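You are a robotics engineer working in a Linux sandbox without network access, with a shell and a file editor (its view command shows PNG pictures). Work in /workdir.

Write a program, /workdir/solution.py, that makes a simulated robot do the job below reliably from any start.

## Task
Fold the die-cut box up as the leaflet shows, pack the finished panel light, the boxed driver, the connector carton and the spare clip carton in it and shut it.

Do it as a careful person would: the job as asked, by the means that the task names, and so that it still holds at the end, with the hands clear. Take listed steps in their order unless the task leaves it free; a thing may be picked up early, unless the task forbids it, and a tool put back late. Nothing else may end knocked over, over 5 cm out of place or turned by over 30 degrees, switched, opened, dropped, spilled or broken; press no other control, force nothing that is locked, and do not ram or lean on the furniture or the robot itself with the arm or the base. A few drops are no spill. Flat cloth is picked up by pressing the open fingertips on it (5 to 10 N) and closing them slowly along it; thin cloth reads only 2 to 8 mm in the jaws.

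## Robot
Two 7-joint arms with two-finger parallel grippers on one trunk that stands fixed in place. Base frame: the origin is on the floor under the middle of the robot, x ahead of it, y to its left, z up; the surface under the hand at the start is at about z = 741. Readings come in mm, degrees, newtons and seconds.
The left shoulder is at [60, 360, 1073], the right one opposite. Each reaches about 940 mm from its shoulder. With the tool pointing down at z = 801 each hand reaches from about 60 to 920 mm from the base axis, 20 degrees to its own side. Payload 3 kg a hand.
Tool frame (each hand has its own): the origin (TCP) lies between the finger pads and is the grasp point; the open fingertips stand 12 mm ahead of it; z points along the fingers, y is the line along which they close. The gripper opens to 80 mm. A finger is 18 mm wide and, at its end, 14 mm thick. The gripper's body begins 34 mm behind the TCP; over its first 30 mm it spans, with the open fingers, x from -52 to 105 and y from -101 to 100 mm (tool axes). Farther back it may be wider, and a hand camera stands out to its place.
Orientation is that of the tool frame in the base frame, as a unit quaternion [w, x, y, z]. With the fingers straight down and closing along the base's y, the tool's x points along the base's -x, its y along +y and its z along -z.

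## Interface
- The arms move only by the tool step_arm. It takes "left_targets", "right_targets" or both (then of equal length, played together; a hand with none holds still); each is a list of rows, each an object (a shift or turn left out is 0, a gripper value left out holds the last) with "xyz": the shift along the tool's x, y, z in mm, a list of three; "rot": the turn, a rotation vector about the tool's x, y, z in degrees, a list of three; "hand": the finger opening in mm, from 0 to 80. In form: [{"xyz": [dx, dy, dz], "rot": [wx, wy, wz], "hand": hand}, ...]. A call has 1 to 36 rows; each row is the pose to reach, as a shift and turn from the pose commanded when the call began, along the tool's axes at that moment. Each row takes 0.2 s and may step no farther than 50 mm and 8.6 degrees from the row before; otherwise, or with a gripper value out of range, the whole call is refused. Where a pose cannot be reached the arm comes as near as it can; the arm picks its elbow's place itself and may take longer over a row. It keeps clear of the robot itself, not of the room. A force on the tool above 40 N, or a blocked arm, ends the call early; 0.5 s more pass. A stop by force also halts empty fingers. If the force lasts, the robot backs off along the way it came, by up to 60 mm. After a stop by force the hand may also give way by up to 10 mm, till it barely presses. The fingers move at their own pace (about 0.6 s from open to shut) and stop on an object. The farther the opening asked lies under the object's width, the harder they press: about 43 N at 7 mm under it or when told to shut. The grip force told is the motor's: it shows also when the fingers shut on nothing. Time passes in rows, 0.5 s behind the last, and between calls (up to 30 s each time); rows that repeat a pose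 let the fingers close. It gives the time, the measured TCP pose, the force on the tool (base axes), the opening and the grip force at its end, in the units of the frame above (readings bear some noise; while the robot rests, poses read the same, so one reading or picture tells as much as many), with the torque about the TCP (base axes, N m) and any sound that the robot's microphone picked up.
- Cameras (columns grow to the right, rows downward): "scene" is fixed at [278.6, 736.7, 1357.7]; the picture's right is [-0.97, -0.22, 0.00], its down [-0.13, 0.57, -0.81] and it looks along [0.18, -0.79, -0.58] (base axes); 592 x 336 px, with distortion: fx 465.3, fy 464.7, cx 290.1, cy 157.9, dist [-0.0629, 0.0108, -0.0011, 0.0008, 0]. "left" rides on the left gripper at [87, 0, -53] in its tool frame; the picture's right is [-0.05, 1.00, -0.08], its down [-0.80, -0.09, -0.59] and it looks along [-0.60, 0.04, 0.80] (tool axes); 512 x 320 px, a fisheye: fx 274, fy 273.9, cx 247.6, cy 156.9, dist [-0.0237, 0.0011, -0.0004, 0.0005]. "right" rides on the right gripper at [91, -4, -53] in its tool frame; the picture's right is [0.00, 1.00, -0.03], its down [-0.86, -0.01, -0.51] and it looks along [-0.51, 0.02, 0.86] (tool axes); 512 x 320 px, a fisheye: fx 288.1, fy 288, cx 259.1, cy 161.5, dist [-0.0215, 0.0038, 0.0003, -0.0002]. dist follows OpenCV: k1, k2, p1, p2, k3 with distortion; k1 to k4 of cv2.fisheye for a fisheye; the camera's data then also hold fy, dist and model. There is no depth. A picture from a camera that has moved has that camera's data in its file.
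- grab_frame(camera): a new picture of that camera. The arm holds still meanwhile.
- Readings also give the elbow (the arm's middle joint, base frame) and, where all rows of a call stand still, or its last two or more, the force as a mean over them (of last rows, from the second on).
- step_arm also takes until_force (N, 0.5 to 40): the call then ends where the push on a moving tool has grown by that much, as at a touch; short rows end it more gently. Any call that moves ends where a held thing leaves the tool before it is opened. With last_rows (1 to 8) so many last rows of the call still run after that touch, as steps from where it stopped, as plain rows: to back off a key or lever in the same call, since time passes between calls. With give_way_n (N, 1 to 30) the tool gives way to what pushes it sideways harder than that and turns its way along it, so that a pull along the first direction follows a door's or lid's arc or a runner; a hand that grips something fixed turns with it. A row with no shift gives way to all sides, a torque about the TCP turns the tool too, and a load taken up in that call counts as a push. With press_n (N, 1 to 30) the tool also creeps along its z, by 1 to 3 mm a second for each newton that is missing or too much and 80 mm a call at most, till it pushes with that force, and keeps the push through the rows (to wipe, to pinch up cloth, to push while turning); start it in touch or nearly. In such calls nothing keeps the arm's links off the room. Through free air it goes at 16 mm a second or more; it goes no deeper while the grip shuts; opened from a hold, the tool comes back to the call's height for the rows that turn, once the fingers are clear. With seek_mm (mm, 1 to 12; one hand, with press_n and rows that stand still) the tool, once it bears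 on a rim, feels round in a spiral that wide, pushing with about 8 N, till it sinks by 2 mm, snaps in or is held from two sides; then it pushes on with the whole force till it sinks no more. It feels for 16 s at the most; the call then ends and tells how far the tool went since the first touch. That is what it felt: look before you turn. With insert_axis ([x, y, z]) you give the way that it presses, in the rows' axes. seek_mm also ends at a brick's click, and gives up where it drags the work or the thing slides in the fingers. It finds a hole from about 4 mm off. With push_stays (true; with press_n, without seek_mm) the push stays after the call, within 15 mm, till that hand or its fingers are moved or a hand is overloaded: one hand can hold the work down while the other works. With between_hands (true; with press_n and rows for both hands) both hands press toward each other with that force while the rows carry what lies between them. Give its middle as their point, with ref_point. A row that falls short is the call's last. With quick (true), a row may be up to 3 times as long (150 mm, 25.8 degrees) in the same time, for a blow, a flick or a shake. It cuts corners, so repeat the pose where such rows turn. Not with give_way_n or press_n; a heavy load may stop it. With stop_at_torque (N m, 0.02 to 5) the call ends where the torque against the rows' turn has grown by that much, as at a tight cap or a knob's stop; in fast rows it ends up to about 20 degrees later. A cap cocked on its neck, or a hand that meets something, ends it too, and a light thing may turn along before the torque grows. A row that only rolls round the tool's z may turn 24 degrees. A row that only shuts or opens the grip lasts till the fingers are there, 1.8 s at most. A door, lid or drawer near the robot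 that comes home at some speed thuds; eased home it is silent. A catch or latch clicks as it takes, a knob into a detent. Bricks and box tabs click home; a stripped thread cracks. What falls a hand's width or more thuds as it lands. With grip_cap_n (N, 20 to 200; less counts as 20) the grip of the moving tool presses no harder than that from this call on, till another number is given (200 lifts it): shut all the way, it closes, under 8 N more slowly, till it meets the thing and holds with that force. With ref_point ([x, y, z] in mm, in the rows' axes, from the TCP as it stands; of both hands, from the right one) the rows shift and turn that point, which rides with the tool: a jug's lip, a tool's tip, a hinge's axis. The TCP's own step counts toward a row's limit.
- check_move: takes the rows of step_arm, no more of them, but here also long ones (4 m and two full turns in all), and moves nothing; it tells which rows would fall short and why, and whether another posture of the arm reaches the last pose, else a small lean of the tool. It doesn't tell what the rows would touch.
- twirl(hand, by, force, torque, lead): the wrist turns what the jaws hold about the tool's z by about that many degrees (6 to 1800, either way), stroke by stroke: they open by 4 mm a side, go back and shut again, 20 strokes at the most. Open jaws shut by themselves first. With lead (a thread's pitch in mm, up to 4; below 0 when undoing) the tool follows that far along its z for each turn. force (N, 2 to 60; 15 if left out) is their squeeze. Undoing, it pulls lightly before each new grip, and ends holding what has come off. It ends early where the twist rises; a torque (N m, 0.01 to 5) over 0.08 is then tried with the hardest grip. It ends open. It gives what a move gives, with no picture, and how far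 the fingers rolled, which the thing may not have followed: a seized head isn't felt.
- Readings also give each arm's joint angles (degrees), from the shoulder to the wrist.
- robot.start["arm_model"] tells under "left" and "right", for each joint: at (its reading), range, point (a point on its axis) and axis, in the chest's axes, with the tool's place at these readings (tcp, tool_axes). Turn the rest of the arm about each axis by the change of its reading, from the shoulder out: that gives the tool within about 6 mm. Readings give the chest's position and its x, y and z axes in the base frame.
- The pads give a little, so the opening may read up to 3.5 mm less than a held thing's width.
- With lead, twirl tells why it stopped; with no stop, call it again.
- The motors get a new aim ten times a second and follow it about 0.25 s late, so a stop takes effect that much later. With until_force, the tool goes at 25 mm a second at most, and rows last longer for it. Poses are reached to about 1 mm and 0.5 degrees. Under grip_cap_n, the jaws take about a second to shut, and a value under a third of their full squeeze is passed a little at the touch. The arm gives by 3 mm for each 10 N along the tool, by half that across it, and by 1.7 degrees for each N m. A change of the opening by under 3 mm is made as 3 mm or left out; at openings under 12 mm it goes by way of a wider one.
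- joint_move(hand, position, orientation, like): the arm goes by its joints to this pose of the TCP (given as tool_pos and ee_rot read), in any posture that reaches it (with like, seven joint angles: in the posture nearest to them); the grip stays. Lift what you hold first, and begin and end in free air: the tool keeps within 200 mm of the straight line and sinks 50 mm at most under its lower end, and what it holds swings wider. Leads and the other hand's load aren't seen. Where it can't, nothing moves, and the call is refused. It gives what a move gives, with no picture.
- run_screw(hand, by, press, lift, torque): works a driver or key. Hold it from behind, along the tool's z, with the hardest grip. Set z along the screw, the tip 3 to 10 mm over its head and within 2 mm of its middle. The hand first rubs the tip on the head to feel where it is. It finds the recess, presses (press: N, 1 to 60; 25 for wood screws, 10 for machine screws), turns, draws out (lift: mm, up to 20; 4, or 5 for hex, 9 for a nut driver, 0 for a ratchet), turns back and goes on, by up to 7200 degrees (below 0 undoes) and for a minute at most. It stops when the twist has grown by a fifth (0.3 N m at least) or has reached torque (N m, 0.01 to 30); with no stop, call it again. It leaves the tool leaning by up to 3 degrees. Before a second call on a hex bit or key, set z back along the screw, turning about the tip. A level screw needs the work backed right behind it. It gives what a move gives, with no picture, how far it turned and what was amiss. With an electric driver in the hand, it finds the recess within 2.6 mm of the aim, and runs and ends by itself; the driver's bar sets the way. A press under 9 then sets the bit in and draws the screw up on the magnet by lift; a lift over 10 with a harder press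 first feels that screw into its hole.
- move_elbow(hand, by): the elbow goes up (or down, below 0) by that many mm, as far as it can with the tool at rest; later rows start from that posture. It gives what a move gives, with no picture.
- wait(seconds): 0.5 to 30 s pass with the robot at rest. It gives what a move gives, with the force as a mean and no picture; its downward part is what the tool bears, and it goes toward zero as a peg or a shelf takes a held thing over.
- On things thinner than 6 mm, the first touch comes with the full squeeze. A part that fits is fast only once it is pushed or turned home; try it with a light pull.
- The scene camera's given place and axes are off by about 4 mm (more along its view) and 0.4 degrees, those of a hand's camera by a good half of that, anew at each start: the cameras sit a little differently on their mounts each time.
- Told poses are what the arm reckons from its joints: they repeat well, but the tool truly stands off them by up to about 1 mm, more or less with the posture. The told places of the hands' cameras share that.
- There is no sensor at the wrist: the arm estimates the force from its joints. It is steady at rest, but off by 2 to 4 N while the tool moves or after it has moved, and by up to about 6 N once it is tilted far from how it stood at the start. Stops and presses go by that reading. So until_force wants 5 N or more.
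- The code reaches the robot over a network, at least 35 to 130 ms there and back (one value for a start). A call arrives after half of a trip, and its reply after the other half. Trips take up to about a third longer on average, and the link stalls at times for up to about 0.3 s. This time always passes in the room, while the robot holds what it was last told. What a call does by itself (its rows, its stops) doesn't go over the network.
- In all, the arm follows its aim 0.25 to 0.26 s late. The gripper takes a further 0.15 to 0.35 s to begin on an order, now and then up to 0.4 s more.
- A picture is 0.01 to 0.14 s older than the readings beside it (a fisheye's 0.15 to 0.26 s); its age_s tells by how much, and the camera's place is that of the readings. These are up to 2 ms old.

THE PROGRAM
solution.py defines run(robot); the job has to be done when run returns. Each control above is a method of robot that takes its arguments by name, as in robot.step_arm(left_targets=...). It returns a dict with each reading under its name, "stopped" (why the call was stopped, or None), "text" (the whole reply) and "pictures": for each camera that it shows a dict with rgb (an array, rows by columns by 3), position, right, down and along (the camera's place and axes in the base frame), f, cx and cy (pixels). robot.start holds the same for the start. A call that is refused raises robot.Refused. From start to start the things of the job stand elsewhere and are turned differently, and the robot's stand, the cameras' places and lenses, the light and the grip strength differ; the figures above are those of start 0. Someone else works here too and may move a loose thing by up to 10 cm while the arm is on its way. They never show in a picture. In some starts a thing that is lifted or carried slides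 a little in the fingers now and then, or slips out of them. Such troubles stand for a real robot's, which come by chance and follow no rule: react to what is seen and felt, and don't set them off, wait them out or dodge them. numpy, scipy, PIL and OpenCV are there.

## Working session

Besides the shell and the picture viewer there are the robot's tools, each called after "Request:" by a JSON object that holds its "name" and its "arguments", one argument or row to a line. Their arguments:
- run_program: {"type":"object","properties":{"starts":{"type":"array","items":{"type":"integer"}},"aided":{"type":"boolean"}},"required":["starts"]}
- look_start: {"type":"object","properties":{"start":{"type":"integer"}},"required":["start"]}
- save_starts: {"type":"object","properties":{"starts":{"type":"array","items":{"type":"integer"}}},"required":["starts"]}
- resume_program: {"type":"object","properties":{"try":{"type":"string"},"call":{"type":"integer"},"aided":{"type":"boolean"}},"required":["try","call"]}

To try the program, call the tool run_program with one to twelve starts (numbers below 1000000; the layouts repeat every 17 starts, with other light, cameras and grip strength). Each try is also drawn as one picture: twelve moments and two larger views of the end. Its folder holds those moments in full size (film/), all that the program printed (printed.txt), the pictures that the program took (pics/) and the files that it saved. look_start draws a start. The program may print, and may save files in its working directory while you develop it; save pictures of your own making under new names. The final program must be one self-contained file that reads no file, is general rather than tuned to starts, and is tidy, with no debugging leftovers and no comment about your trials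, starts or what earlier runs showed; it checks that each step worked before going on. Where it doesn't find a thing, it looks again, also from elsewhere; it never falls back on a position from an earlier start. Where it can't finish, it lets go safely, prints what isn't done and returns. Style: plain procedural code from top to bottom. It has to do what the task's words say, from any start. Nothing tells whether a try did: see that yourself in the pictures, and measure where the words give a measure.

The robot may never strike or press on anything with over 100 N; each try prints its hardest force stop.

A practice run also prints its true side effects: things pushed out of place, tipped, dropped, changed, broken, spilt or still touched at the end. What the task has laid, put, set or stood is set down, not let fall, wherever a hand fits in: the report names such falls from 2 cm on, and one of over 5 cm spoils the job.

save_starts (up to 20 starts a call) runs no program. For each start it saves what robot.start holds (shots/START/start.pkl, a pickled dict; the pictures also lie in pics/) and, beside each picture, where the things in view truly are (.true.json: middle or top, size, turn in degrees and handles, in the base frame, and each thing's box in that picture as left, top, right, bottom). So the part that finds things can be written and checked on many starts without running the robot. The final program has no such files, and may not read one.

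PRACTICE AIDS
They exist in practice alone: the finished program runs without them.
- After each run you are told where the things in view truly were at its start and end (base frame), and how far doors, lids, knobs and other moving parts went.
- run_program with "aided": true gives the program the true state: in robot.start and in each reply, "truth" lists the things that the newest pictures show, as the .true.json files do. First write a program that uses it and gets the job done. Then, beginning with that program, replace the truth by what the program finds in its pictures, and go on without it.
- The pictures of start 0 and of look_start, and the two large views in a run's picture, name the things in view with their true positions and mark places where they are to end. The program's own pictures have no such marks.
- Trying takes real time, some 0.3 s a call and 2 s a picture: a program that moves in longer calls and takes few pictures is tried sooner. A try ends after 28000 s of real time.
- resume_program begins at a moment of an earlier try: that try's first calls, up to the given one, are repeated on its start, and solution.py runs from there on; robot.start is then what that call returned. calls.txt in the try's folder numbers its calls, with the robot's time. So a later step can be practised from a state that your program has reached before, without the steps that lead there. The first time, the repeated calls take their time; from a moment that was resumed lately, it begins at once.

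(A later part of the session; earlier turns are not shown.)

```bash
cd /workdir && cat s1.py
```

```text
"""Fold the die-cut box, pack the panel light and its three cartons in it, and shut it.

Box frame (mm): the origin is on the table under the middle of the box's floor, u runs across the
box away from the robot, v runs from the lid toward the front wall, and z is up.
A pose is (position, rotation matrix), with the finger opening as an optional third part.
"""
from types import SimpleNamespace

import cv2
import numpy as np
from scipy import ndimage
from scipy.spatial.transform import Rotation

UP = np.array([0.0, 0.0, 1.0])
HANDS = ('left', 'right')
SIDE = {'left': 1, 'right': -1}
OTHER = {'left': 'right', 'right': 'left'}
TIP = 12.4      # how far the fingertips stand ahead of the TCP
FINGER = 14.0   # thickness of a fingertip

job = SimpleNamespace()


class Stuck(Exception):
    """A step of the job did not work."""


# ---------------------------------------------------------------- geometry

def norm(vector):
    return np.linalg.norm(vector, axis=-1)


def heading(degrees):
    return np.array([np.cos(np.radians(degrees)), np.sin(np.radians(degrees))])


def bearing(vector):
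    return np.degrees(np.arctan2(vector[1], vector[0]))


def spin(axis, degrees):
    return cv2.Rodrigues(np.asarray(axis, float) / norm(axis) * np.radians(degrees))[0]


def orient(azimuth, lean_x=0, lean_y=0):
    """The tool pointing down, its camera toward the azimuth, its wrist leaning toward x and y."""
    lean = Rotation.from_rotvec([-lean_y, lean_x, 0], degrees=True).as_matrix()
    return lean @ spin(UP, azimuth) @ np.diag([1.0, -1.0, -1.0])


def orient_angles(hand, rotation):
    """The inverse of orient, with the azimuth in the range that this wrist can turn through."""
    wrist = -rotation[:, 2]
    lean = heading(bearing(wrist)) * bearing([wrist[2], norm(wrist[:2])])
    camera = Rotation.from_rotvec([lean[1], -lean[0], 0], degrees=True).apply(rotation[:, 0])
    lowest = -70 if hand == 'left' else 70
    return np.array([(bearing(camera) - lowest) % 360 + lowest, *lean])


def box_vector(u, v, z):
    return spin(UP, job.yaw) @ np.array([u, v, z], float)


def box_point(u, v, z):
    return job.origin + box_vector(u, v, z)


def box_orient(azimuth, lean_u=0, lean_v=0):
    return spin(UP, job.yaw) @ orient(azimuth, lean_u, lean_v)


def in_box(point):
    return (point - job.origin) @ spin(UP, job.yaw)


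def shifted(pose, shift):
    return (pose[0] + shift, *pose[1:])


def opened(pose, width):
    return pose[0], pose[1], width


# ---------------------------------------------------------------- moving the arms

def reading(hand, name):
    return np.array(job.reply[f'{hand}_{name}'], float)


def tool_pose(hand):
    return reading(hand, 'tool_pos'), Rotation.from_quat(np.roll(reading(hand, 'ee_rot'), -1)).as_matrix()


def rows_through(ways, step, turn):
    """Cut the ways of one or both hands into rows of at most step mm and turn degrees."""
    rows = {hand: [job.aim[hand]] for hand in ways}
    for goals in zip(*ways.values()):
        legs = [(hand, rows[hand][-1][0], orient_angles(hand, rows[hand][-1][1]), goal, orient_angles(hand, goal[1]))
                for hand, goal in zip(ways, goals)]
        need = max(max(norm(goal[0] - p) / step, norm(b - a) / turn) for _, p, a, goal, b in legs)
        count = max(1, int(np.ceil(need - 1e-6)))
        for hand, p, a, goal, b in legs:
            for t in np.arange(1, count + 1) / count:
                rows[hand].append((p + (goal[0] - p) * t, orient(*(a + (b - a) * t)), *goal[2:]))
    return {hand: poses[1:] for hand, poses in rows.items()}


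def row_from(origin, pose):
    row = {'xyz': ((pose[0] - origin[0]) @ origin[1]).tolist(),
           'rot': Rotation.from_matrix(origin[1].T @ pose[1]).as_rotvec(degrees=True).tolist()}
    if len(pose) > 2:
        row['hand'] = float(np.clip(pose[2], 0, 80))
    return row


def move(ways, step=40, turn=7.2, **options):
    """Play the ways of one or both hands. Returns whether a force stopped them."""
    rows = rows_through(ways, step, turn)
    for first in range(0, len(next(iter(rows.values()))), 36):
        for hand in ways:
            part = rows[hand][first:first + 36]
            options[f'{hand}_targets'] = [row_from(job.aim[hand], pose) for pose in part]
            job.aim[hand] = part[-1][:2]
        job.reply = job.robot.step_arm(**options)
        job.heard += job.reply['text'].partition('heard:')[2].partition('\n')[0]
        stopped, short = bool(job.reply['stopped']), 'out of reach' in job.reply['text']
        miss = max(norm(tool_pose(hand)[0] - job.aim[hand][0]) for hand in ways)
        if stopped or short or 'press_n' in options:
            job.aim.update({hand: tool_pose(hand) for hand in ways})
        if stopped:
            return True
        if short and miss > 6:
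            raise Stuck('a hand cannot reach')
    return False


def go(hand, way, **options):
    return move({hand: way}, **options)


def travel(hand, way, **options):
    """Move along a way that ends in free air."""
    if go(hand, way, **options):
        raise Stuck(f'the {hand} hand met something')
    job.aim[hand] = tool_pose(hand)


def feel(hand, pose):
    """Creep toward a pose until something is touched."""
    return go(hand, [pose], step=1.5, until_force=5)


def set_fingers(hand, width, **options):
    go(hand, [opened(job.aim[hand], width)] * 5, **options)
    return reading(hand, 'grip_width')


def arm_pose(hand, joints):
    """The tool's pose and the joints' points and axes at these joint angles."""
    model = job.arms[hand]
    rotation, shift = np.transpose(job.reply['chest axes']), np.array(job.reply['chest position'])
    points, axes = [], []
    for angle, zero, point, axis in zip(joints, model['at'], model['point'], model['axis']):
        points.append(rotation @ point + shift)
        axes.append(rotation @ axis)
        turn = spin(axes[-1], angle - zero)
        rotation, shift = turn @ rotation, turn @ (shift - points[-1]) + points[-1]
    tcp = rotation @ model['tcp'] + shift
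    return tcp, rotation @ np.transpose(model['tool_axes']), np.array(points), np.array(axes)


def arm_posture(hand, pose, elbow):
    """Joint angles that reach a pose with the arm upright and its third joint at elbow."""
    azimuth, *lean = orient_angles(hand, pose[1])
    toward = -SIDE[hand] * bearing(pose[0] - job.arms[hand]['point'][0])
    joints = np.array([toward, 25, 0, 115, 0, 40, SIDE[hand] * (azimuth - 180) + toward])
    for share in np.clip(np.linspace(-0.5, 1.5, 40), 0, 1):
        joints[2] = elbow * share
        tcp, rotation, points, axes = arm_pose(hand, joints)
        twist = Rotation.from_matrix(orient(azimuth, *np.multiply(lean, share)) @ rotation.T).as_rotvec()
        slopes = np.hstack([np.cross(axes, tcp - points), 300 * axes]).T
        slopes[:, 2] = 0
        change = slopes.T @ np.linalg.solve(slopes @ slopes.T + 200 * np.eye(6), np.r_[pose[0] - tcp, 300 * twist])
        joints += np.clip(np.degrees(change), -15, 15)
    return joints


def set_elbow(hand, elbow):
    """Undo the elbow's drift; a larger value swings it out, away from the other arm."""
    if abs(reading(hand, 'joint angles')[2] - elbow) > 12:
        position, rotation = job.aim[hand]
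        quaternion = np.roll(Rotation.from_matrix(rotation).as_quat(), 1)
        try:
            job.reply = job.robot.joint_move(hand=hand, position=position.tolist(), orientation=quaternion.tolist(),
                                             like=arm_posture(hand, job.aim[hand], elbow).tolist())
        except job.robot.Refused:
            return
        job.aim[hand] = tool_pose(hand)


def raised(pose, height):
    return shifted(pose, UP * max(0, job.origin[2] + height - pose[0][2]))


def way_out(hand, pose):
    """From a pose above the box out to the hand's own side, clear of the other arm and the lamp."""
    u, v, z = in_box(pose[0])
    side = SIDE[hand]
    low = min(135, in_box(job.rack)[1] - 150) if hand == 'left' else 135
    low = side * max(side * v + 15, low)
    return [(box_point(u, *place), *pose[1:]) for place in
            ((v + 15 * side, z), (low, z + 20), (low + 20 * side, max(z, 205)))]


def stand_aside(hand, v=230):
    """Take a hand to its own side, from where its camera overlooks the box."""
    job.aim[hand] = tool_pose(hand)
    if in_box(job.aim[hand][0])[2] < 200:
        above = raised(job.aim[hand], 105)
        way = way_out(hand, above)
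        travel(hand, [above] + way[:2])
        set_elbow(hand, 5)
        travel(hand, way[2:])
    travel(hand, [(box_point(30, SIDE[hand] * v, 235), box_orient(180 - 90 * SIDE[hand]), 80)])


def hover(hand, pose, height=100, elbow=None):
    """Bring a hand to a pose at the box, coming down on it from this height."""
    above = raised(pose, height)
    way = [raised(job.aim[hand], height)]
    if in_box(way[0][0])[2] > 200:
        way += way_out(hand, above)[:0:-1]
    travel(hand, way + [above])
    if elbow is not None:
        set_elbow(hand, elbow)
    travel(hand, [pose], step=25)


def on_card(u, v, rotation, height):
    """The pose with the shut fingers' lowest corner at this height."""
    sink = min((rotation @ [x, y, TIP])[2] for x in (-9, 9) for y in (-FINGER, FINGER))
    return box_point(u, v, height - sink), rotation, 0


def touch_card(hand, u, v, rotation, height=100, elbow=None):
    """Set the shut fingers on flat card. Returns the force that was read above it."""
    hover(hand, on_card(u, v, rotation, height), height, elbow)
    idle = reading(hand, 'ft_force')
    travel(hand, [on_card(u, v, rotation, 14)], step=25)
    idle = (idle + reading(hand, 'ft_force')) / 2
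    if not feel(hand, on_card(u, v, rotation, -10)):
        raise Stuck('the card was not felt')
    return idle


def hold_down(hand, u, v, rotation, newtons, height=100, elbow=None):
    idle = touch_card(hand, u, v, rotation, height, elbow)
    job.hold = idle, hand, u, v, rotation, newtons
    go(hand, [job.aim[hand]] * 12, press_n=float(newtons - idle @ rotation[:, 2]), push_stays=True)


def keep_holding():
    """Take hold anew if the holding hand has eased off or the card has slid under it."""
    idle, hand, u, v, rotation, newtons = job.hold
    slid = norm((tool_pose(hand)[0] - on_card(u, v, rotation, 0)[0])[:2])
    if (reading(hand, 'ft_force') - idle)[2] < 0.6 * newtons or slid > 10:
        job.aim[hand] = tool_pose(hand)
        hold_down(hand, u, v, rotation, newtons, 30)
```

```bash
cd /workdir && cat s3.py
```

```text
# ---------------------------------------------------------------- getting ready

WORK_YAW = -9.0
ELBOW = {'left': 10, 'right': 38}
SHOULDER = np.array([60.0, -360.0])


def survey():
    """Look over the table and find the blank, the panel light and the cartons."""
    for shift in (0, -70, 60):
        views = []
        for x, lean, *places in ((440, 20, 230, -360), (570, 10, 380, -280), (690, 0, 180, -450)):
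            for hand, y in zip(HANDS, places):
                travel(hand, [(np.array([x + shift, y + shift, 1080.0]), orient(180, lean), 80)])
            views += [take_view(hand) for hand in HANDS]
        job.origin, job.yaw, share = find_blank(views, 741)
        if share < 0.6:
            continue
        map_table(views)
        lamp = find_lamp(views[::2])
        if lamp is None:
            continue
        job.rack = lamp.middle
        job.cartons = {name: find_carton(name, views[1::2]) for name in CARTONS}
        if all(job.cartons.values()):
            return
    raise Stuck('not everything was found')


def work_place():
    """Where the blank is folded: clear of the rack, with its near side over the table's edge."""
    y = min(20, job.rack[1] - 345)
    edge = np.polyval(job.edge, y)
    return np.array([np.clip(480, edge + 125, edge + 140), y])


def distance_to(mask):
    return ndimage.distance_transform_edt(~mask) * CELL


def at_place(field, points):
    cells = np.clip(np.round((points[..., :2] - GRID[0, 0]) / CELL), 0, np.subtract(field.shape, 1)).astype(int)
    return field[cells[..., 0], cells[..., 1]]


def room_around_blank():
    """How far each place of the table is from all that the blank will pass over."""
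    path = np.linspace([*job.origin[:2], job.yaw], [*work_place(), WORK_YAW], 5)
    path = np.vstack([path, path[-1] + [40, 180, 0]])
    return distance_to(np.any([covered_by_box(GRID, place, place[2]) for place in path], 0))


def grasp_clearance(name, pose):
    """How far the open hand stays from the leaflet and from the other cartons."""
    half = pose[2] / 2 + FINGER + 3
    hand = np.vstack([block((-9, 9), (-half, half), (TIP, 0)), block((-30, 30), np.arange(-100, 101, 25), (-34,)),
                      block((-52, 106), (-25, 25), (-50, -100))]) @ pose[1].T + pose[0]
    gaps = [norm(hand[:, None, :2] - job.leaflet).min(initial=100) + 10]
    for other in (job.cartons[other] for other in job.cartons if other != name):
        local = (hand - other.foot) @ spin(UP, other.yaw)
        gaps.append(norm(np.maximum(abs(local) - np.multiply(other.size, (0.5, 0.5, 1)), 0)).min())
    return min(gaps)


def choose_grasp(name, spans, leans):
    """The best grasp with the jaws along the carton's length (span 0) or width (span 1), or None."""
    carton = job.cartons[name]
    outward = carton.foot[:2] - SHOULDER
    options = []
    for span in spans:
        for turn in (90 * span + 90, 90 * span + 270):
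            relative = (carton.yaw + turn - bearing(outward) - 85) % 360 + 85
            azimuth = relative + bearing(outward)
            camera_far = np.cos(np.radians(relative)) > 0
            for lean in leans if relative < 378 and 100 < azimuth < 420 else ():
                toward = heading(azimuth + 180 * camera_far)
                pose = (carton.foot + max(20, carton.size[2] - 6) * UP, orient(azimuth, *toward * lean),
                        min(carton.size[span] + 20, 80))
                reach = norm(outward + 210 * np.sin(np.radians(lean)) * toward)
                clearance = grasp_clearance(name, pose)
                if reach < 772 and clearance > 4 and (camera_far or lean <= 20):
                    options.append((lean + pose[2] / 4 + abs(relative - 200) / 20 - 3 * min(clearance, 20), pose))
    return min(options, key=lambda option: option[0])[1] if options else None


def spot_carton(name):
    """Look at a carton from close by, and around for it if it is no longer there."""
    last = job.cartons[name].foot[:2]
    places = [last, last + [50, -40], job.aim['right'][0][:2], box_point(-40, -200, 0)[:2], box_point(-40, 0, 0)[:2]]
    places += [np.array([np.polyval(job.edge, y) + depth, y]) for y in (-350, -550) for depth in (120, 380)]
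    for number, place in enumerate(places):
        for height in (300 if number else 180, 180, 200):
            outward = place - [0.4 * height, 0] - SHOULDER
            eye = SHOULDER + outward / norm(outward) * np.clip(norm(outward), 300, 730)
            lean = 20 if norm(outward) < 280 else 0
            above = np.r_[eye, job.origin[2] + height], orient(180, lean), 80
            travel('right', [raised(job.aim['right'], 180), above])
            set_elbow('right', 0)
            views = [take_view('right')]
            carton = find_carton(name, views)
            if carton is None:
                break
            job.cartons[name], moved, place = carton, norm(carton.foot[:2] - place), carton.foot[:2]
            if height < 300 and moved < 25 and carton.share > 0.8:
                return
    raise Stuck(f'the {name} was not found')


def take_carton(name, grasp):
    """Pick a carton up. Returns whether it is in the fingers."""
    position, rotation, width = grasp
    travel('right', [raised(grasp, 150)])
    set_elbow('right', 0)
    travel('right', [shifted(grasp, 30 * UP)], step=20)
    if not feel('right', grasp):
        held = set_fingers('right', 0, grip_cap_n=20)
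        if held > 15 and abs(min(held + 21, 80) - width) < 4:
            return not go('right', [raised((position, rotation), 95)], step=15) and holds_something('right')
        set_fingers('right', width)
    travel('right', [raised(job.aim['right'], 95)], step=15)
    return False


def holds_something(hand):
    return reading(hand, 'grip_width') > 15 and reading(hand, 'grasp_force') > 5


def set_aside(name, room):
    """Put a carton on a free part of the table that is easy to reach."""
    for _ in range(4):
        spot_carton(name)
        carton, grasp = job.cartons[name], choose_grasp(name, (0, 1), (0, 20, 32, 44))
        if grasp is None:
            break
        reach = norm(GRID - SHOULDER)
        leaflet = np.zeros(room.shape, bool)
        leaflet[tuple(((job.leaflet - GRID[0, 0]) / CELL).astype(int).T)] = True
        margins = [room - 95, distance_to(~job.table) - 55, distance_to(leaflet) - 135, 740 - reach, reach - 330,
                   work_place()[1] - 200 - GRID[..., 1], np.full(room.shape, 10)]
        margins += [norm(GRID - other.foot[:2]) - 105 for other in job.cartons.values() if other is not carton]
        spot = GRID.reshape(-1, 2)[np.argmax(30 * np.min(margins, 0) - norm(GRID - carton.foot[:2]))]
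        down = np.r_[spot, grasp[0][2]], grasp[1]
        if take_carton(name, grasp) and not go('right', [raised(down, 95), shifted(down, 18 * UP)], step=20):
            feel('right', shifted(down, -8 * UP))
            carton.foot[:2], placed = spot, holds_something('right')
            set_fingers('right', grasp[2])
            travel('right', [raised(down, 120)], step=20)
            if placed:
                return
    raise Stuck(f'the {name} could not be moved')


def clear_work_place():
    stand_aside('right')
    touch_card('left', 10, 20, box_orient(180))
    job.origin[2] = job.aim['left'][0][2] - TIP - 3
    stand_aside('left')
    room = room_around_blank()
    for name, carton in sorted(job.cartons.items(), key=lambda item: at_place(room, item[1].foot)):
        if at_place(room, carton.foot) < 50 + norm(carton.size[:2]) / 2:
            set_aside(name, room)


def look_at_blank():
    for hand in HANDS:
        stand_aside(hand)
    origin, yaw, share = find_blank([take_view(hand) for hand in HANDS], job.origin[2])
    if share < 0.5:
        raise Stuck('the blank was not found')
    job.origin[:2], job.yaw = origin[:2], yaw


def slide_blank():
    """Slide the blank to the work place under both hands."""
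    look_at_blank()
    for _ in range(4):
        touch_card('left', 10, 70, box_orient(180))
        touch_card('right', 60, -190, box_orient(180))
        job.origin[2] = np.mean([job.aim[hand][0][2] for hand in HANDS]) - TIP - 3
        shift, turn = np.r_[work_place() - job.origin[:2], 0], WORK_YAW - job.yaw
        ways = {}
        for hand in HANDS:
            position, rotation = job.aim[hand]
            ways[hand] = [(position - depth * UP, rotation) for depth in (1, 2, 3)]
            for t in np.linspace(0, 1, 6):
                turned = spin(UP, turn * t)
                ways[hand].append((job.origin + shift * t + turned @ (position - job.origin) - 4 * UP, turned @ rotation))
        move(ways, step=8, turn=2)
        for hand in HANDS:
            travel(hand, [raised(job.aim[hand], 105)])
        look_at_blank()
        if norm(work_place() - job.origin[:2]) < 12 and abs(WORK_YAW - job.yaw) < 3:
            return
    raise Stuck('the blank did not slide')


def check_cameras():
    """Find how each hand's camera truly sits, from views of the flat blank from three sides."""
    views = []
    for hand, v, azimuth in (('left', 60, 0), ('right', -110, 360)):
        views.append(take_view(hand))
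        for pose in ((box_point(90, v, 235), box_orient(azimuth)), (box_point(-70, v, 210), box_orient(180, 10))):
            travel(hand, [pose])
            views.append(take_view(hand))
        stand_aside(hand)

    def model(values, view):
        error = values[3:9] if view['hand'] == 'left' else values[9:]
        return box_outline(remounted(view, error), np.r_[values[:2], job.origin[2]], values[2], job.folds)
    values = fit_outline(views, model, np.r_[job.origin[:2], job.yaw, np.zeros(12)],
                         [10, 10, 2] + 2 * [2.5, 2.5, 2.5, 0.25, 0.25, 0.25], (6, 3, 2))
    job.origin[:2], job.yaw, job.mount = values[:2], values[2], {'left': values[3:9], 'right': values[9:]}


# ---------------------------------------------------------------- folding the tray

def end_name(s):
    return 'far' if s > 0 else 'near'


def overlook(hand, u, v, rotation, *creases):
    """Look down on the box with one hand while the other holds it."""
    travel(hand, [raised(job.aim[hand], 100), (box_point(u, v, 165), rotation, 80)])
    look([hand], *creases)


def lift_edge(hand, edge, out, radius, azimuth, load, rise, onward):
    """Raise a flat panel: push one finger's pad on its cut edge and carry the edge up by friction.

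    The ways rise and onward are lists of (mm inward, height, opening, lean toward v).
    Returns whether the edge came along.
    """
    out, corner = box_vector(*out, 0), box_point(*edge, 0)
    overhangs = table_depth(corner) < -18
    upright = spin(np.cross(UP, out), 10 if overhangs else 3) @ box_orient(azimuth)
    finger = np.sign(upright[:, 1] @ out)

    def at(inward, height, width=60, lean=0):
        rotation = spin(box_vector(-1, 0, 0), lean) @ upright
        return corner - out * inward + height * UP - rotation @ [0, finger * width / 2, TIP], rotation, width
    hover(hand, at(-6, 8), 90, ELBOW[hand])
    if feel(hand, at(-6, -5)):
        corner[2] += job.aim[hand][0][2] - at(0, 0)[0][2]
    elif overhangs:
        corner[2], load = corner[2] - 4, 4.5
    push = 4
    stopped = go(hand, [at(-6, -0.7), at(push, -0.7)], step=1.4)
    while not stopped and reading(hand, 'grasp_force') < load and reading(hand, 'ft_force') @ out < 25 and push < 25:
        push += min(4, 1.2 * (load + 0.6 - reading(hand, 'grasp_force')))
        stopped = go(hand, [at(push, -0.7)], step=1.4)
    arc = [at(push + radius - np.sqrt(radius ** 2 - z ** 2), z) for z in (0.5, *range(2, 23, 2), 25)]
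    stopped = stopped or go(hand, arc + [at(push - 3 + x, z) for x, z in rise], step=4)
    lifted = not stopped and reading(hand, 'grasp_force') > 1.2
    if not lifted or go(hand, [at(push - 4 + x, *rest) for x, *rest in onward], step=8):
        go(hand, [at(-6, 34)], step=10)
    return lifted


def overfold(hand, s, crease, width, rotation, tops):
    """Push a raised side or wing far over with the shut fingers, so that it springs back to upright."""
    def at(angle):
        cosine, sine = heading(angle)
        radius = width if angle < 90 else width - 13
        height = max(1.5 + radius * sine - 1.5 * cosine - (13 + 10 * cosine if angle < 90 else 0), 4)
        return box_point(crease[0] + s * (radius * cosine + 1.5 * sine + 9), crease[1], height + TIP), rotation, 0
    travel(hand, [raised(at(20), 90)])
    travel(hand, [at(20)], step=20)
    way = [at(angle) for angle in (35, 45, 55, 65)]
    for top in tops:
        angles = (*np.linspace(80, top - 15, 6), top - 11, top - 8, top - 5, top - 2, top)
        if go(hand, way + [at(angle) for angle in angles]):
            break
        way = [at(125), at(105)]
    go(hand, [at(125), at(105), at(80), at(65)])


def stand_up(panel, s, crease, width, load, rounds, enough):
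    """Fold a side or wing (s = 1: the far one, -1: the near one) until it stands by itself."""
    hand, holder = ('right', 'left')[::s]
    name, (u, v), rotation = f'{end_name(s)} {panel}', crease, box_orient(270 + 90 * s, 0, -14 * s)
    rise = [(14, 0.62 * width), (0.46 * width, 0.72 * width)]
    onward = [(0.67 * width, 0.75 * width, 44, -9 * s), (1.57 * width - 31, 0.78 * width, 28, -16 * s),
              (10, 0.67 * width, 24, -16 * s), (-5, width, 24, -16 * s)]
    hold_down(holder, -46 * s, v + 34 * s, box_orient(270 - 90 * s, -15 * s, 13 * s), 21, elbow=ELBOW[holder])
    for attempt in range(9):
        keep_holding()
        if job.folds[name] > 26:
            overfold(hand, s, (u * s, v - 13 * s), width, rotation, rounds.pop(0))
            job.folds[name] = 83
        elif lift_edge(hand, ((u + width) * s, v), (s, 0), width, 180 + 90 * s, min(load + 0.7 * attempt, 10), rise, onward):
            job.folds[name] = 40
        overlook(hand, 125 * s, v - 13 * s, rotation, name)
        if job.folds[name] > enough or not rounds:
            break
    if job.folds[name] < enough - 6:
        raise Stuck(f'the {name} does not stay up')
    for each in (hand, holder):
        stand_aside(each, max(230, SIDE[each] * v + 200))
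    look(HANDS)


def fold_sides():
    for s in (-1, 1):
        rounds = [np.linspace(147, 154, 6) + 2 * s, np.array([154, 156]) + 2 * s, np.array([157, 159]) + 2 * s]
        stand_up('side', s, (119.5, -10 * s), 53.3, 6.3, rounds, 78)


def fold_ear(s, t):
    """Grip an ear and turn it in, then pinch it flat against its side so that it stays square."""
    hand, side = 'left' if t > 0 else 'right', f'{end_name(s)} side'
    name = f"{end_name(s)} {'front' if t > 0 else 'back'} ear"
    upright = box_orient(180 - 90 * t)
    leaning = box_orient(180 - 90 * t, 3 * s)
    crease = box_point(119.5 * s, 94.3 * t, 1.5) - 40 * leaning[:, 2]

    def turned(angle, width):
        turn = spin(-leaning[:, 2], angle * s * t)
        return crease + turn @ box_vector(0, 38 * t, 0), turn @ leaning, width

    def at(outer_pad, v, width):
        return box_point((outer_pad - width / 2) * s, v * t, 36), upright, width
    keep_holding()
    hover(hand, shifted(turned(0, 56), box_vector(6 * s, 0, 0)), 95, 5)
    go(hand, [turned(0, 30), turned(0, 5), turned(0, 5)])
    go(hand, [turned(angle, 5) for angle in (*np.linspace(0, 120, 18), *np.linspace(120, 60, 10))])
    go(hand, [turned(60, 30)] * 3 + [shifted(turned(60, 30), 45 * UP)])
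    for least in (8, 6):
        hover(hand, at(140, 146, 50), 85)
        way = [at(140, 110, 50), at(136, 70, 50), at(126, 68, 50)]
        for width in (40, 30, 22, 14, least):
            way += [opened(way[-1], width)] * 2 + [at(123, 68, width)]
        go(hand, way, step=12)
        go(hand, [at(123, 68, least), opened(way[-1], 14), at(127, 68, 14), opened(at(127, 68, 14), 50)] + [at(145, 70, 50)] * 2)
        go(hand, [at(145, 115, 50)], step=20)
        job.folds[name] = 88
        overlook(hand, 100 * s, 115 * t, upright, name, side)
        if job.folds[name] > 80:
            return
    raise Stuck(f'the {name} does not stay in')


def fold_ears():
    for t, holder, v in ((1, 'right', -170), (-1, 'left', 140)):
        hold_down(holder, 0, v, box_orient(180 + 90 * t), 15, elbow=8)
        fold_ear(1, t)
        fold_ear(-1, t)
        stand_aside(OTHER[holder])
        stand_aside(holder)
        look(HANDS)


def crease_front():
    """Grip the raised inner wall and carry it round, so that the front wall folds up against the ears."""
    def at(angle, width):
        cosine, sine = heading(angle)
        return box_point(0, 97.5 + 55 * cosine, 45 + 47 * sine), box_orient(180, 0, angle / 15), width
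    hover('left', (box_point(0, 176, 48), box_orient(180), 76))
    way = [(box_point(0, v, z), box_orient(180), 76) for v, z in ((176, 26), (160, 30))]
    go('left', way + [at(0, width) for width in (60, 36, 12, 0, 0, 0)], step=6, grip_cap_n=200)
    if 0.5 < reading('left', 'grip_width') < 8 and not go('left', [at(angle, 0) for angle in np.linspace(0, 91, 14)]):
        go('left', [at(angle, 0) for angle in np.linspace(90, 50, 6)])
        job.folds.update(front=42, ledge=33, inner=3)
    set_fingers('left', 40)
    go('left', [raised(job.aim['left'], 130)])


def raise_front():
    for attempt in range(8):
        keep_holding()
        if job.folds['front'] + job.folds['ledge'] > 20:
            crease_front()
        elif lift_edge('left', (0, 209), (0, 1), 80, 180, min(5.4 + 0.5 * attempt, 7.5), [(12, 35), (26, 47)],
                       [(42, 53), (52, 54), (30, 49), (10, 34), (-8, 34)]):
            job.folds.update(ledge=33, inner=3)
        overlook('left', -40, 150, box_orient(180), 'front', 'ledge')
        if job.folds['front'] > 33:
            return
    raise Stuck('the front wall did not fold')


def roll_front():
    """Roll the inner wall over the ears with one finger while the other backs the front wall."""
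    def at(wall, slope, radius, lean, width=None):
        top = np.array([97.5, 1.5]) + 53 * heading(wall)
        contact = (top + 7 * heading(wall + min(0.8 * (slope - wall), 90)) + radius * heading(slope)
                   + 1.5 * heading(slope - 90))
        rotation = box_orient(180, 0, lean)
        if width:
            return box_point(0, *contact) - rotation @ [0, -width / 2 - FINGER, TIP], rotation, width
        outward = heading(wall - 90)
        width = (top + 1.5 * outward - contact) @ outward / (heading(-lean) @ outward)
        return box_point(0, *contact) - rotation @ [0, -width / 2, TIP], rotation, width
    keep_holding()
    hover('left', shifted(at(42, 72, 45, 5, 30), box_vector(0, 22, 0)), 125)
    jammed = (go('left', [at(42, 72, 45, 5, 30), at(60, 99, 45, 12, 50), at(74, 125, 45, 18, 60), at(77, 150, 45, 22, 56)], step=10)
              or go('left', [at(77, 160, 29, 22), at(77, 168, 28, 22)], step=4)
              or go('left', [at(78, 178, 28, 22), at(90, 180, 28, 20)], step=2)
              or go('left', [at(91, 172, 28, 20), at(90, 184, 28, 20)], step=2))
    if not jammed:
        stand_aside('right')
        jammed = go('left', [at(90, slope, 28, np.interp(slope, (184, 240), (20, 0))) for slope in np.linspace(186, 245, 20)])
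    if jammed:
        raise Stuck('the inner wall jammed')


def lock_front():
    """Squeeze the two walls together and press them down until the tabs click into their slots."""
    upright = box_orient(180)
    go('left', [(box_point(0, 99.5 - w / 2, z), upright, w) for w, z in ((26, 42), (29, 37), (32, 32), (32, 28))], step=3)
    job.heard = ''
    for v in (89, 89, 92, 92, 92):
        go('left', [(box_point(0, v, 28), upright, 30)] * 4)
        if set_fingers('left', 0, grip_cap_n=200) < 10.5:
            break
    go('left', [(box_point(0, 94.5, 28), upright, 30)] * 4)
    set_fingers('left', 0, grip_cap_n=200)
    set_fingers('left', 0, grip_cap_n=20)
    for newtons in (12, 20, 27):
        if job.heard.count('click') < 2:
            go('left', [job.aim['left']] * 10, press_n=newtons)
    travel('left', [opened(shifted(job.aim['left'], 3 * UP), 40)] * 4 + [raised(job.aim['left'], 105)])
    stand_aside('left')
    if job.heard.count('click') < 2:
        raise Stuck('the tabs did not click home')
    job.folds.update({name: 90 for name in PANELS if job.folds[name]})
    look(HANDS)


def fold_front():
    hold_down('right', 0, -38, box_orient(270, 0, -16), 21, elbow=30)
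    raise_front()
    roll_front()
    lock_front()


# ---------------------------------------------------------------- creasing the lid

def pinch_side(v):
    hover('left', (box_point(-120, v, 43), box_orient(90), 28), elbow=10)
    if not 0.5 < set_fingers('left', 0, grip_cap_n=200) < 8:
        raise Stuck('the side wall was not gripped')


def let_side_go():
    set_fingers('left', 28)
    travel('left', [raised(job.aim['left'], 105)])
    stand_aside('left')


def shift_tray(y):
    """Slide the tray along the table by its near wall, with the lid well on the table."""
    lid = spin(UP, WORK_YAW) @ [0, -262, 0]
    x = max(np.polyval(job.edge, y + lid[1]) + 105 - lid[0], np.polyval(job.edge, y) + 125)
    pinch_side(-40)
    job.origin[:2], job.yaw = (x, y), WORK_YAW
    go('left', [(box_point(-120, -40, 43.5), box_orient(90))], step=12, turn=2)
    let_side_go()
    stand_aside('right')
    look(HANDS)


def backward(angle):
    """The direction of a panel behind the tray that has risen by this angle."""
    return box_vector(0, *heading(180 - angle))


def on_lid(angle, distance):
    """A point of the lid's middle line; up to 90 degrees the back wall turns with the lid."""
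    return box_point(0, -97.5, 1.5) + 53 * backward(min(angle, 90)) + distance * backward(angle)


def raise_back():
    """Crease the back wall by lifting the lid at its far wing."""
    def at(angle, width):
        grip = on_lid(angle, 117) + box_vector(117, 0, 0) + 30 * backward(angle + 90)
        return grip, box_orient(270, 0, angle - 18), width
    hover('right', at(0, 30), 110, 25)
    if not 0.5 < set_fingers('right', 0, grip_cap_n=200) < 8:
        raise Stuck('the wing was not gripped')
    go('right', [at(angle, 0) for angle in np.linspace(0, 64, 24)])
    go('right', [at(angle, 0) for angle in np.linspace(60, 20, 9)] + [at(20, 30)] * 4)
    travel('right', [shifted(at(20, 30), 60 * UP)], step=15)
    travel('right', [(box_point(-90, -300, 150), box_orient(180), 80)])
    job.folds['back'] = 12
    look(['right'], 'back')
    if job.folds['back'] < 5:
        raise Stuck('the back wall did not crease')


def flap_grip(lid, flap, width, out=26):
    return on_lid(lid, 185.2) + out * backward(lid + flap), box_orient(180, 0, lid + flap - 90), width


def on_back_pad(point, lean, width):
    """The pose that puts the tip of the rear finger's pad at this point."""
    rotation = box_orient(180, 0, lean)
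    return point - rotation @ [0, -width / 2, TIP], rotation, width


def behind_lid(angle, distance, lean=-35, width=76):
    return on_back_pad(on_lid(angle, distance) - 1.5 * backward(angle + 90), lean, width)


def hook_under(end):
    """Slip the rear finger under the raised lid, whose end lies this far from its crease."""
    low = np.degrees(18 / (end + 53))
    travel('right', [raised(job.aim['right'], 150), shifted(behind_lid(low, end + 30), 120 * UP)])
    set_elbow('right', 0)
    travel('right', [behind_lid(2.2 * low, end + 30)], step=15)
    if go('right', [behind_lid(low, end + 25), behind_lid(low, end - 12)], until_force=6, step=3):
        raise Stuck('the finger did not get under the lid')


def fold_flap():
    """Lift the lid by the flap's end, grip the flap, and fold it over while laying the lid down."""
    def pressing(flap, radius, lean, width):
        return on_back_pad(on_lid(0, 185.2) + radius * backward(flap) - 1.5 * backward(flap + 90), lean, width)
    hook_under(229.5)
    go('right', [behind_lid(angle, np.interp(angle, (4, 45), (217, 200)), np.interp(angle, (15, 45), (-35, -45)))
                 for angle in np.linspace(5, 45, 16)])
    go('right', [behind_lid(45, 200, -45, width) for width in (60, 44, 28, 12)] + [flap_grip(45, 0, 0)] * 4, step=8)
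    if not 0.5 < reading('right', 'grip_width') < 8:
        raise Stuck('the flap was not gripped')
    go('right', [flap_grip(45 - 44 * t, 90 * t, 0) for t in np.linspace(0, 1, 24)]
       + [flap_grip(1, flap, 0) for flap in (97, 104, 111, 118)])
    go('right', [pressing(118, 14, 28, 8), pressing(118, 16, 24, 14), pressing(118, 19, 18, 20),
                 pressing(120, 23, 12, 26), pressing(122, 27, 6, 32), pressing(125, 30, 0, 36)])
    for top in (168, 170, 170):
        go('right', [pressing(flap, 30, 0, 36) for flap in np.linspace(125, top, 12)])
        go('right', [pressing(flap, 30, 0, 36) for flap in np.linspace(top, 105, 6)])
    travel('right', [pressing(80, 30, 0, 50), shifted(pressing(80, 30, 0, 50), 70 * UP)], step=10)
    job.folds.update(back=0, flap=92)


def crease_lid():
    shift_tray(min(90, job.rack[1] - 165))
    stand_aside('right', 460)
    for s in (-1, 1):
        stand_up('wing', s, (115, -262), 42.5, 8.5, [[167], [171]], 81)
    pinch_side(30)
    raise_back()
    fold_flap()
    let_side_go()
    stand_aside('right', 400)
    look(HANDS, 'flap')
    if job.folds['flap'] < 75:
        raise Stuck('the flap does not stay folded')
```

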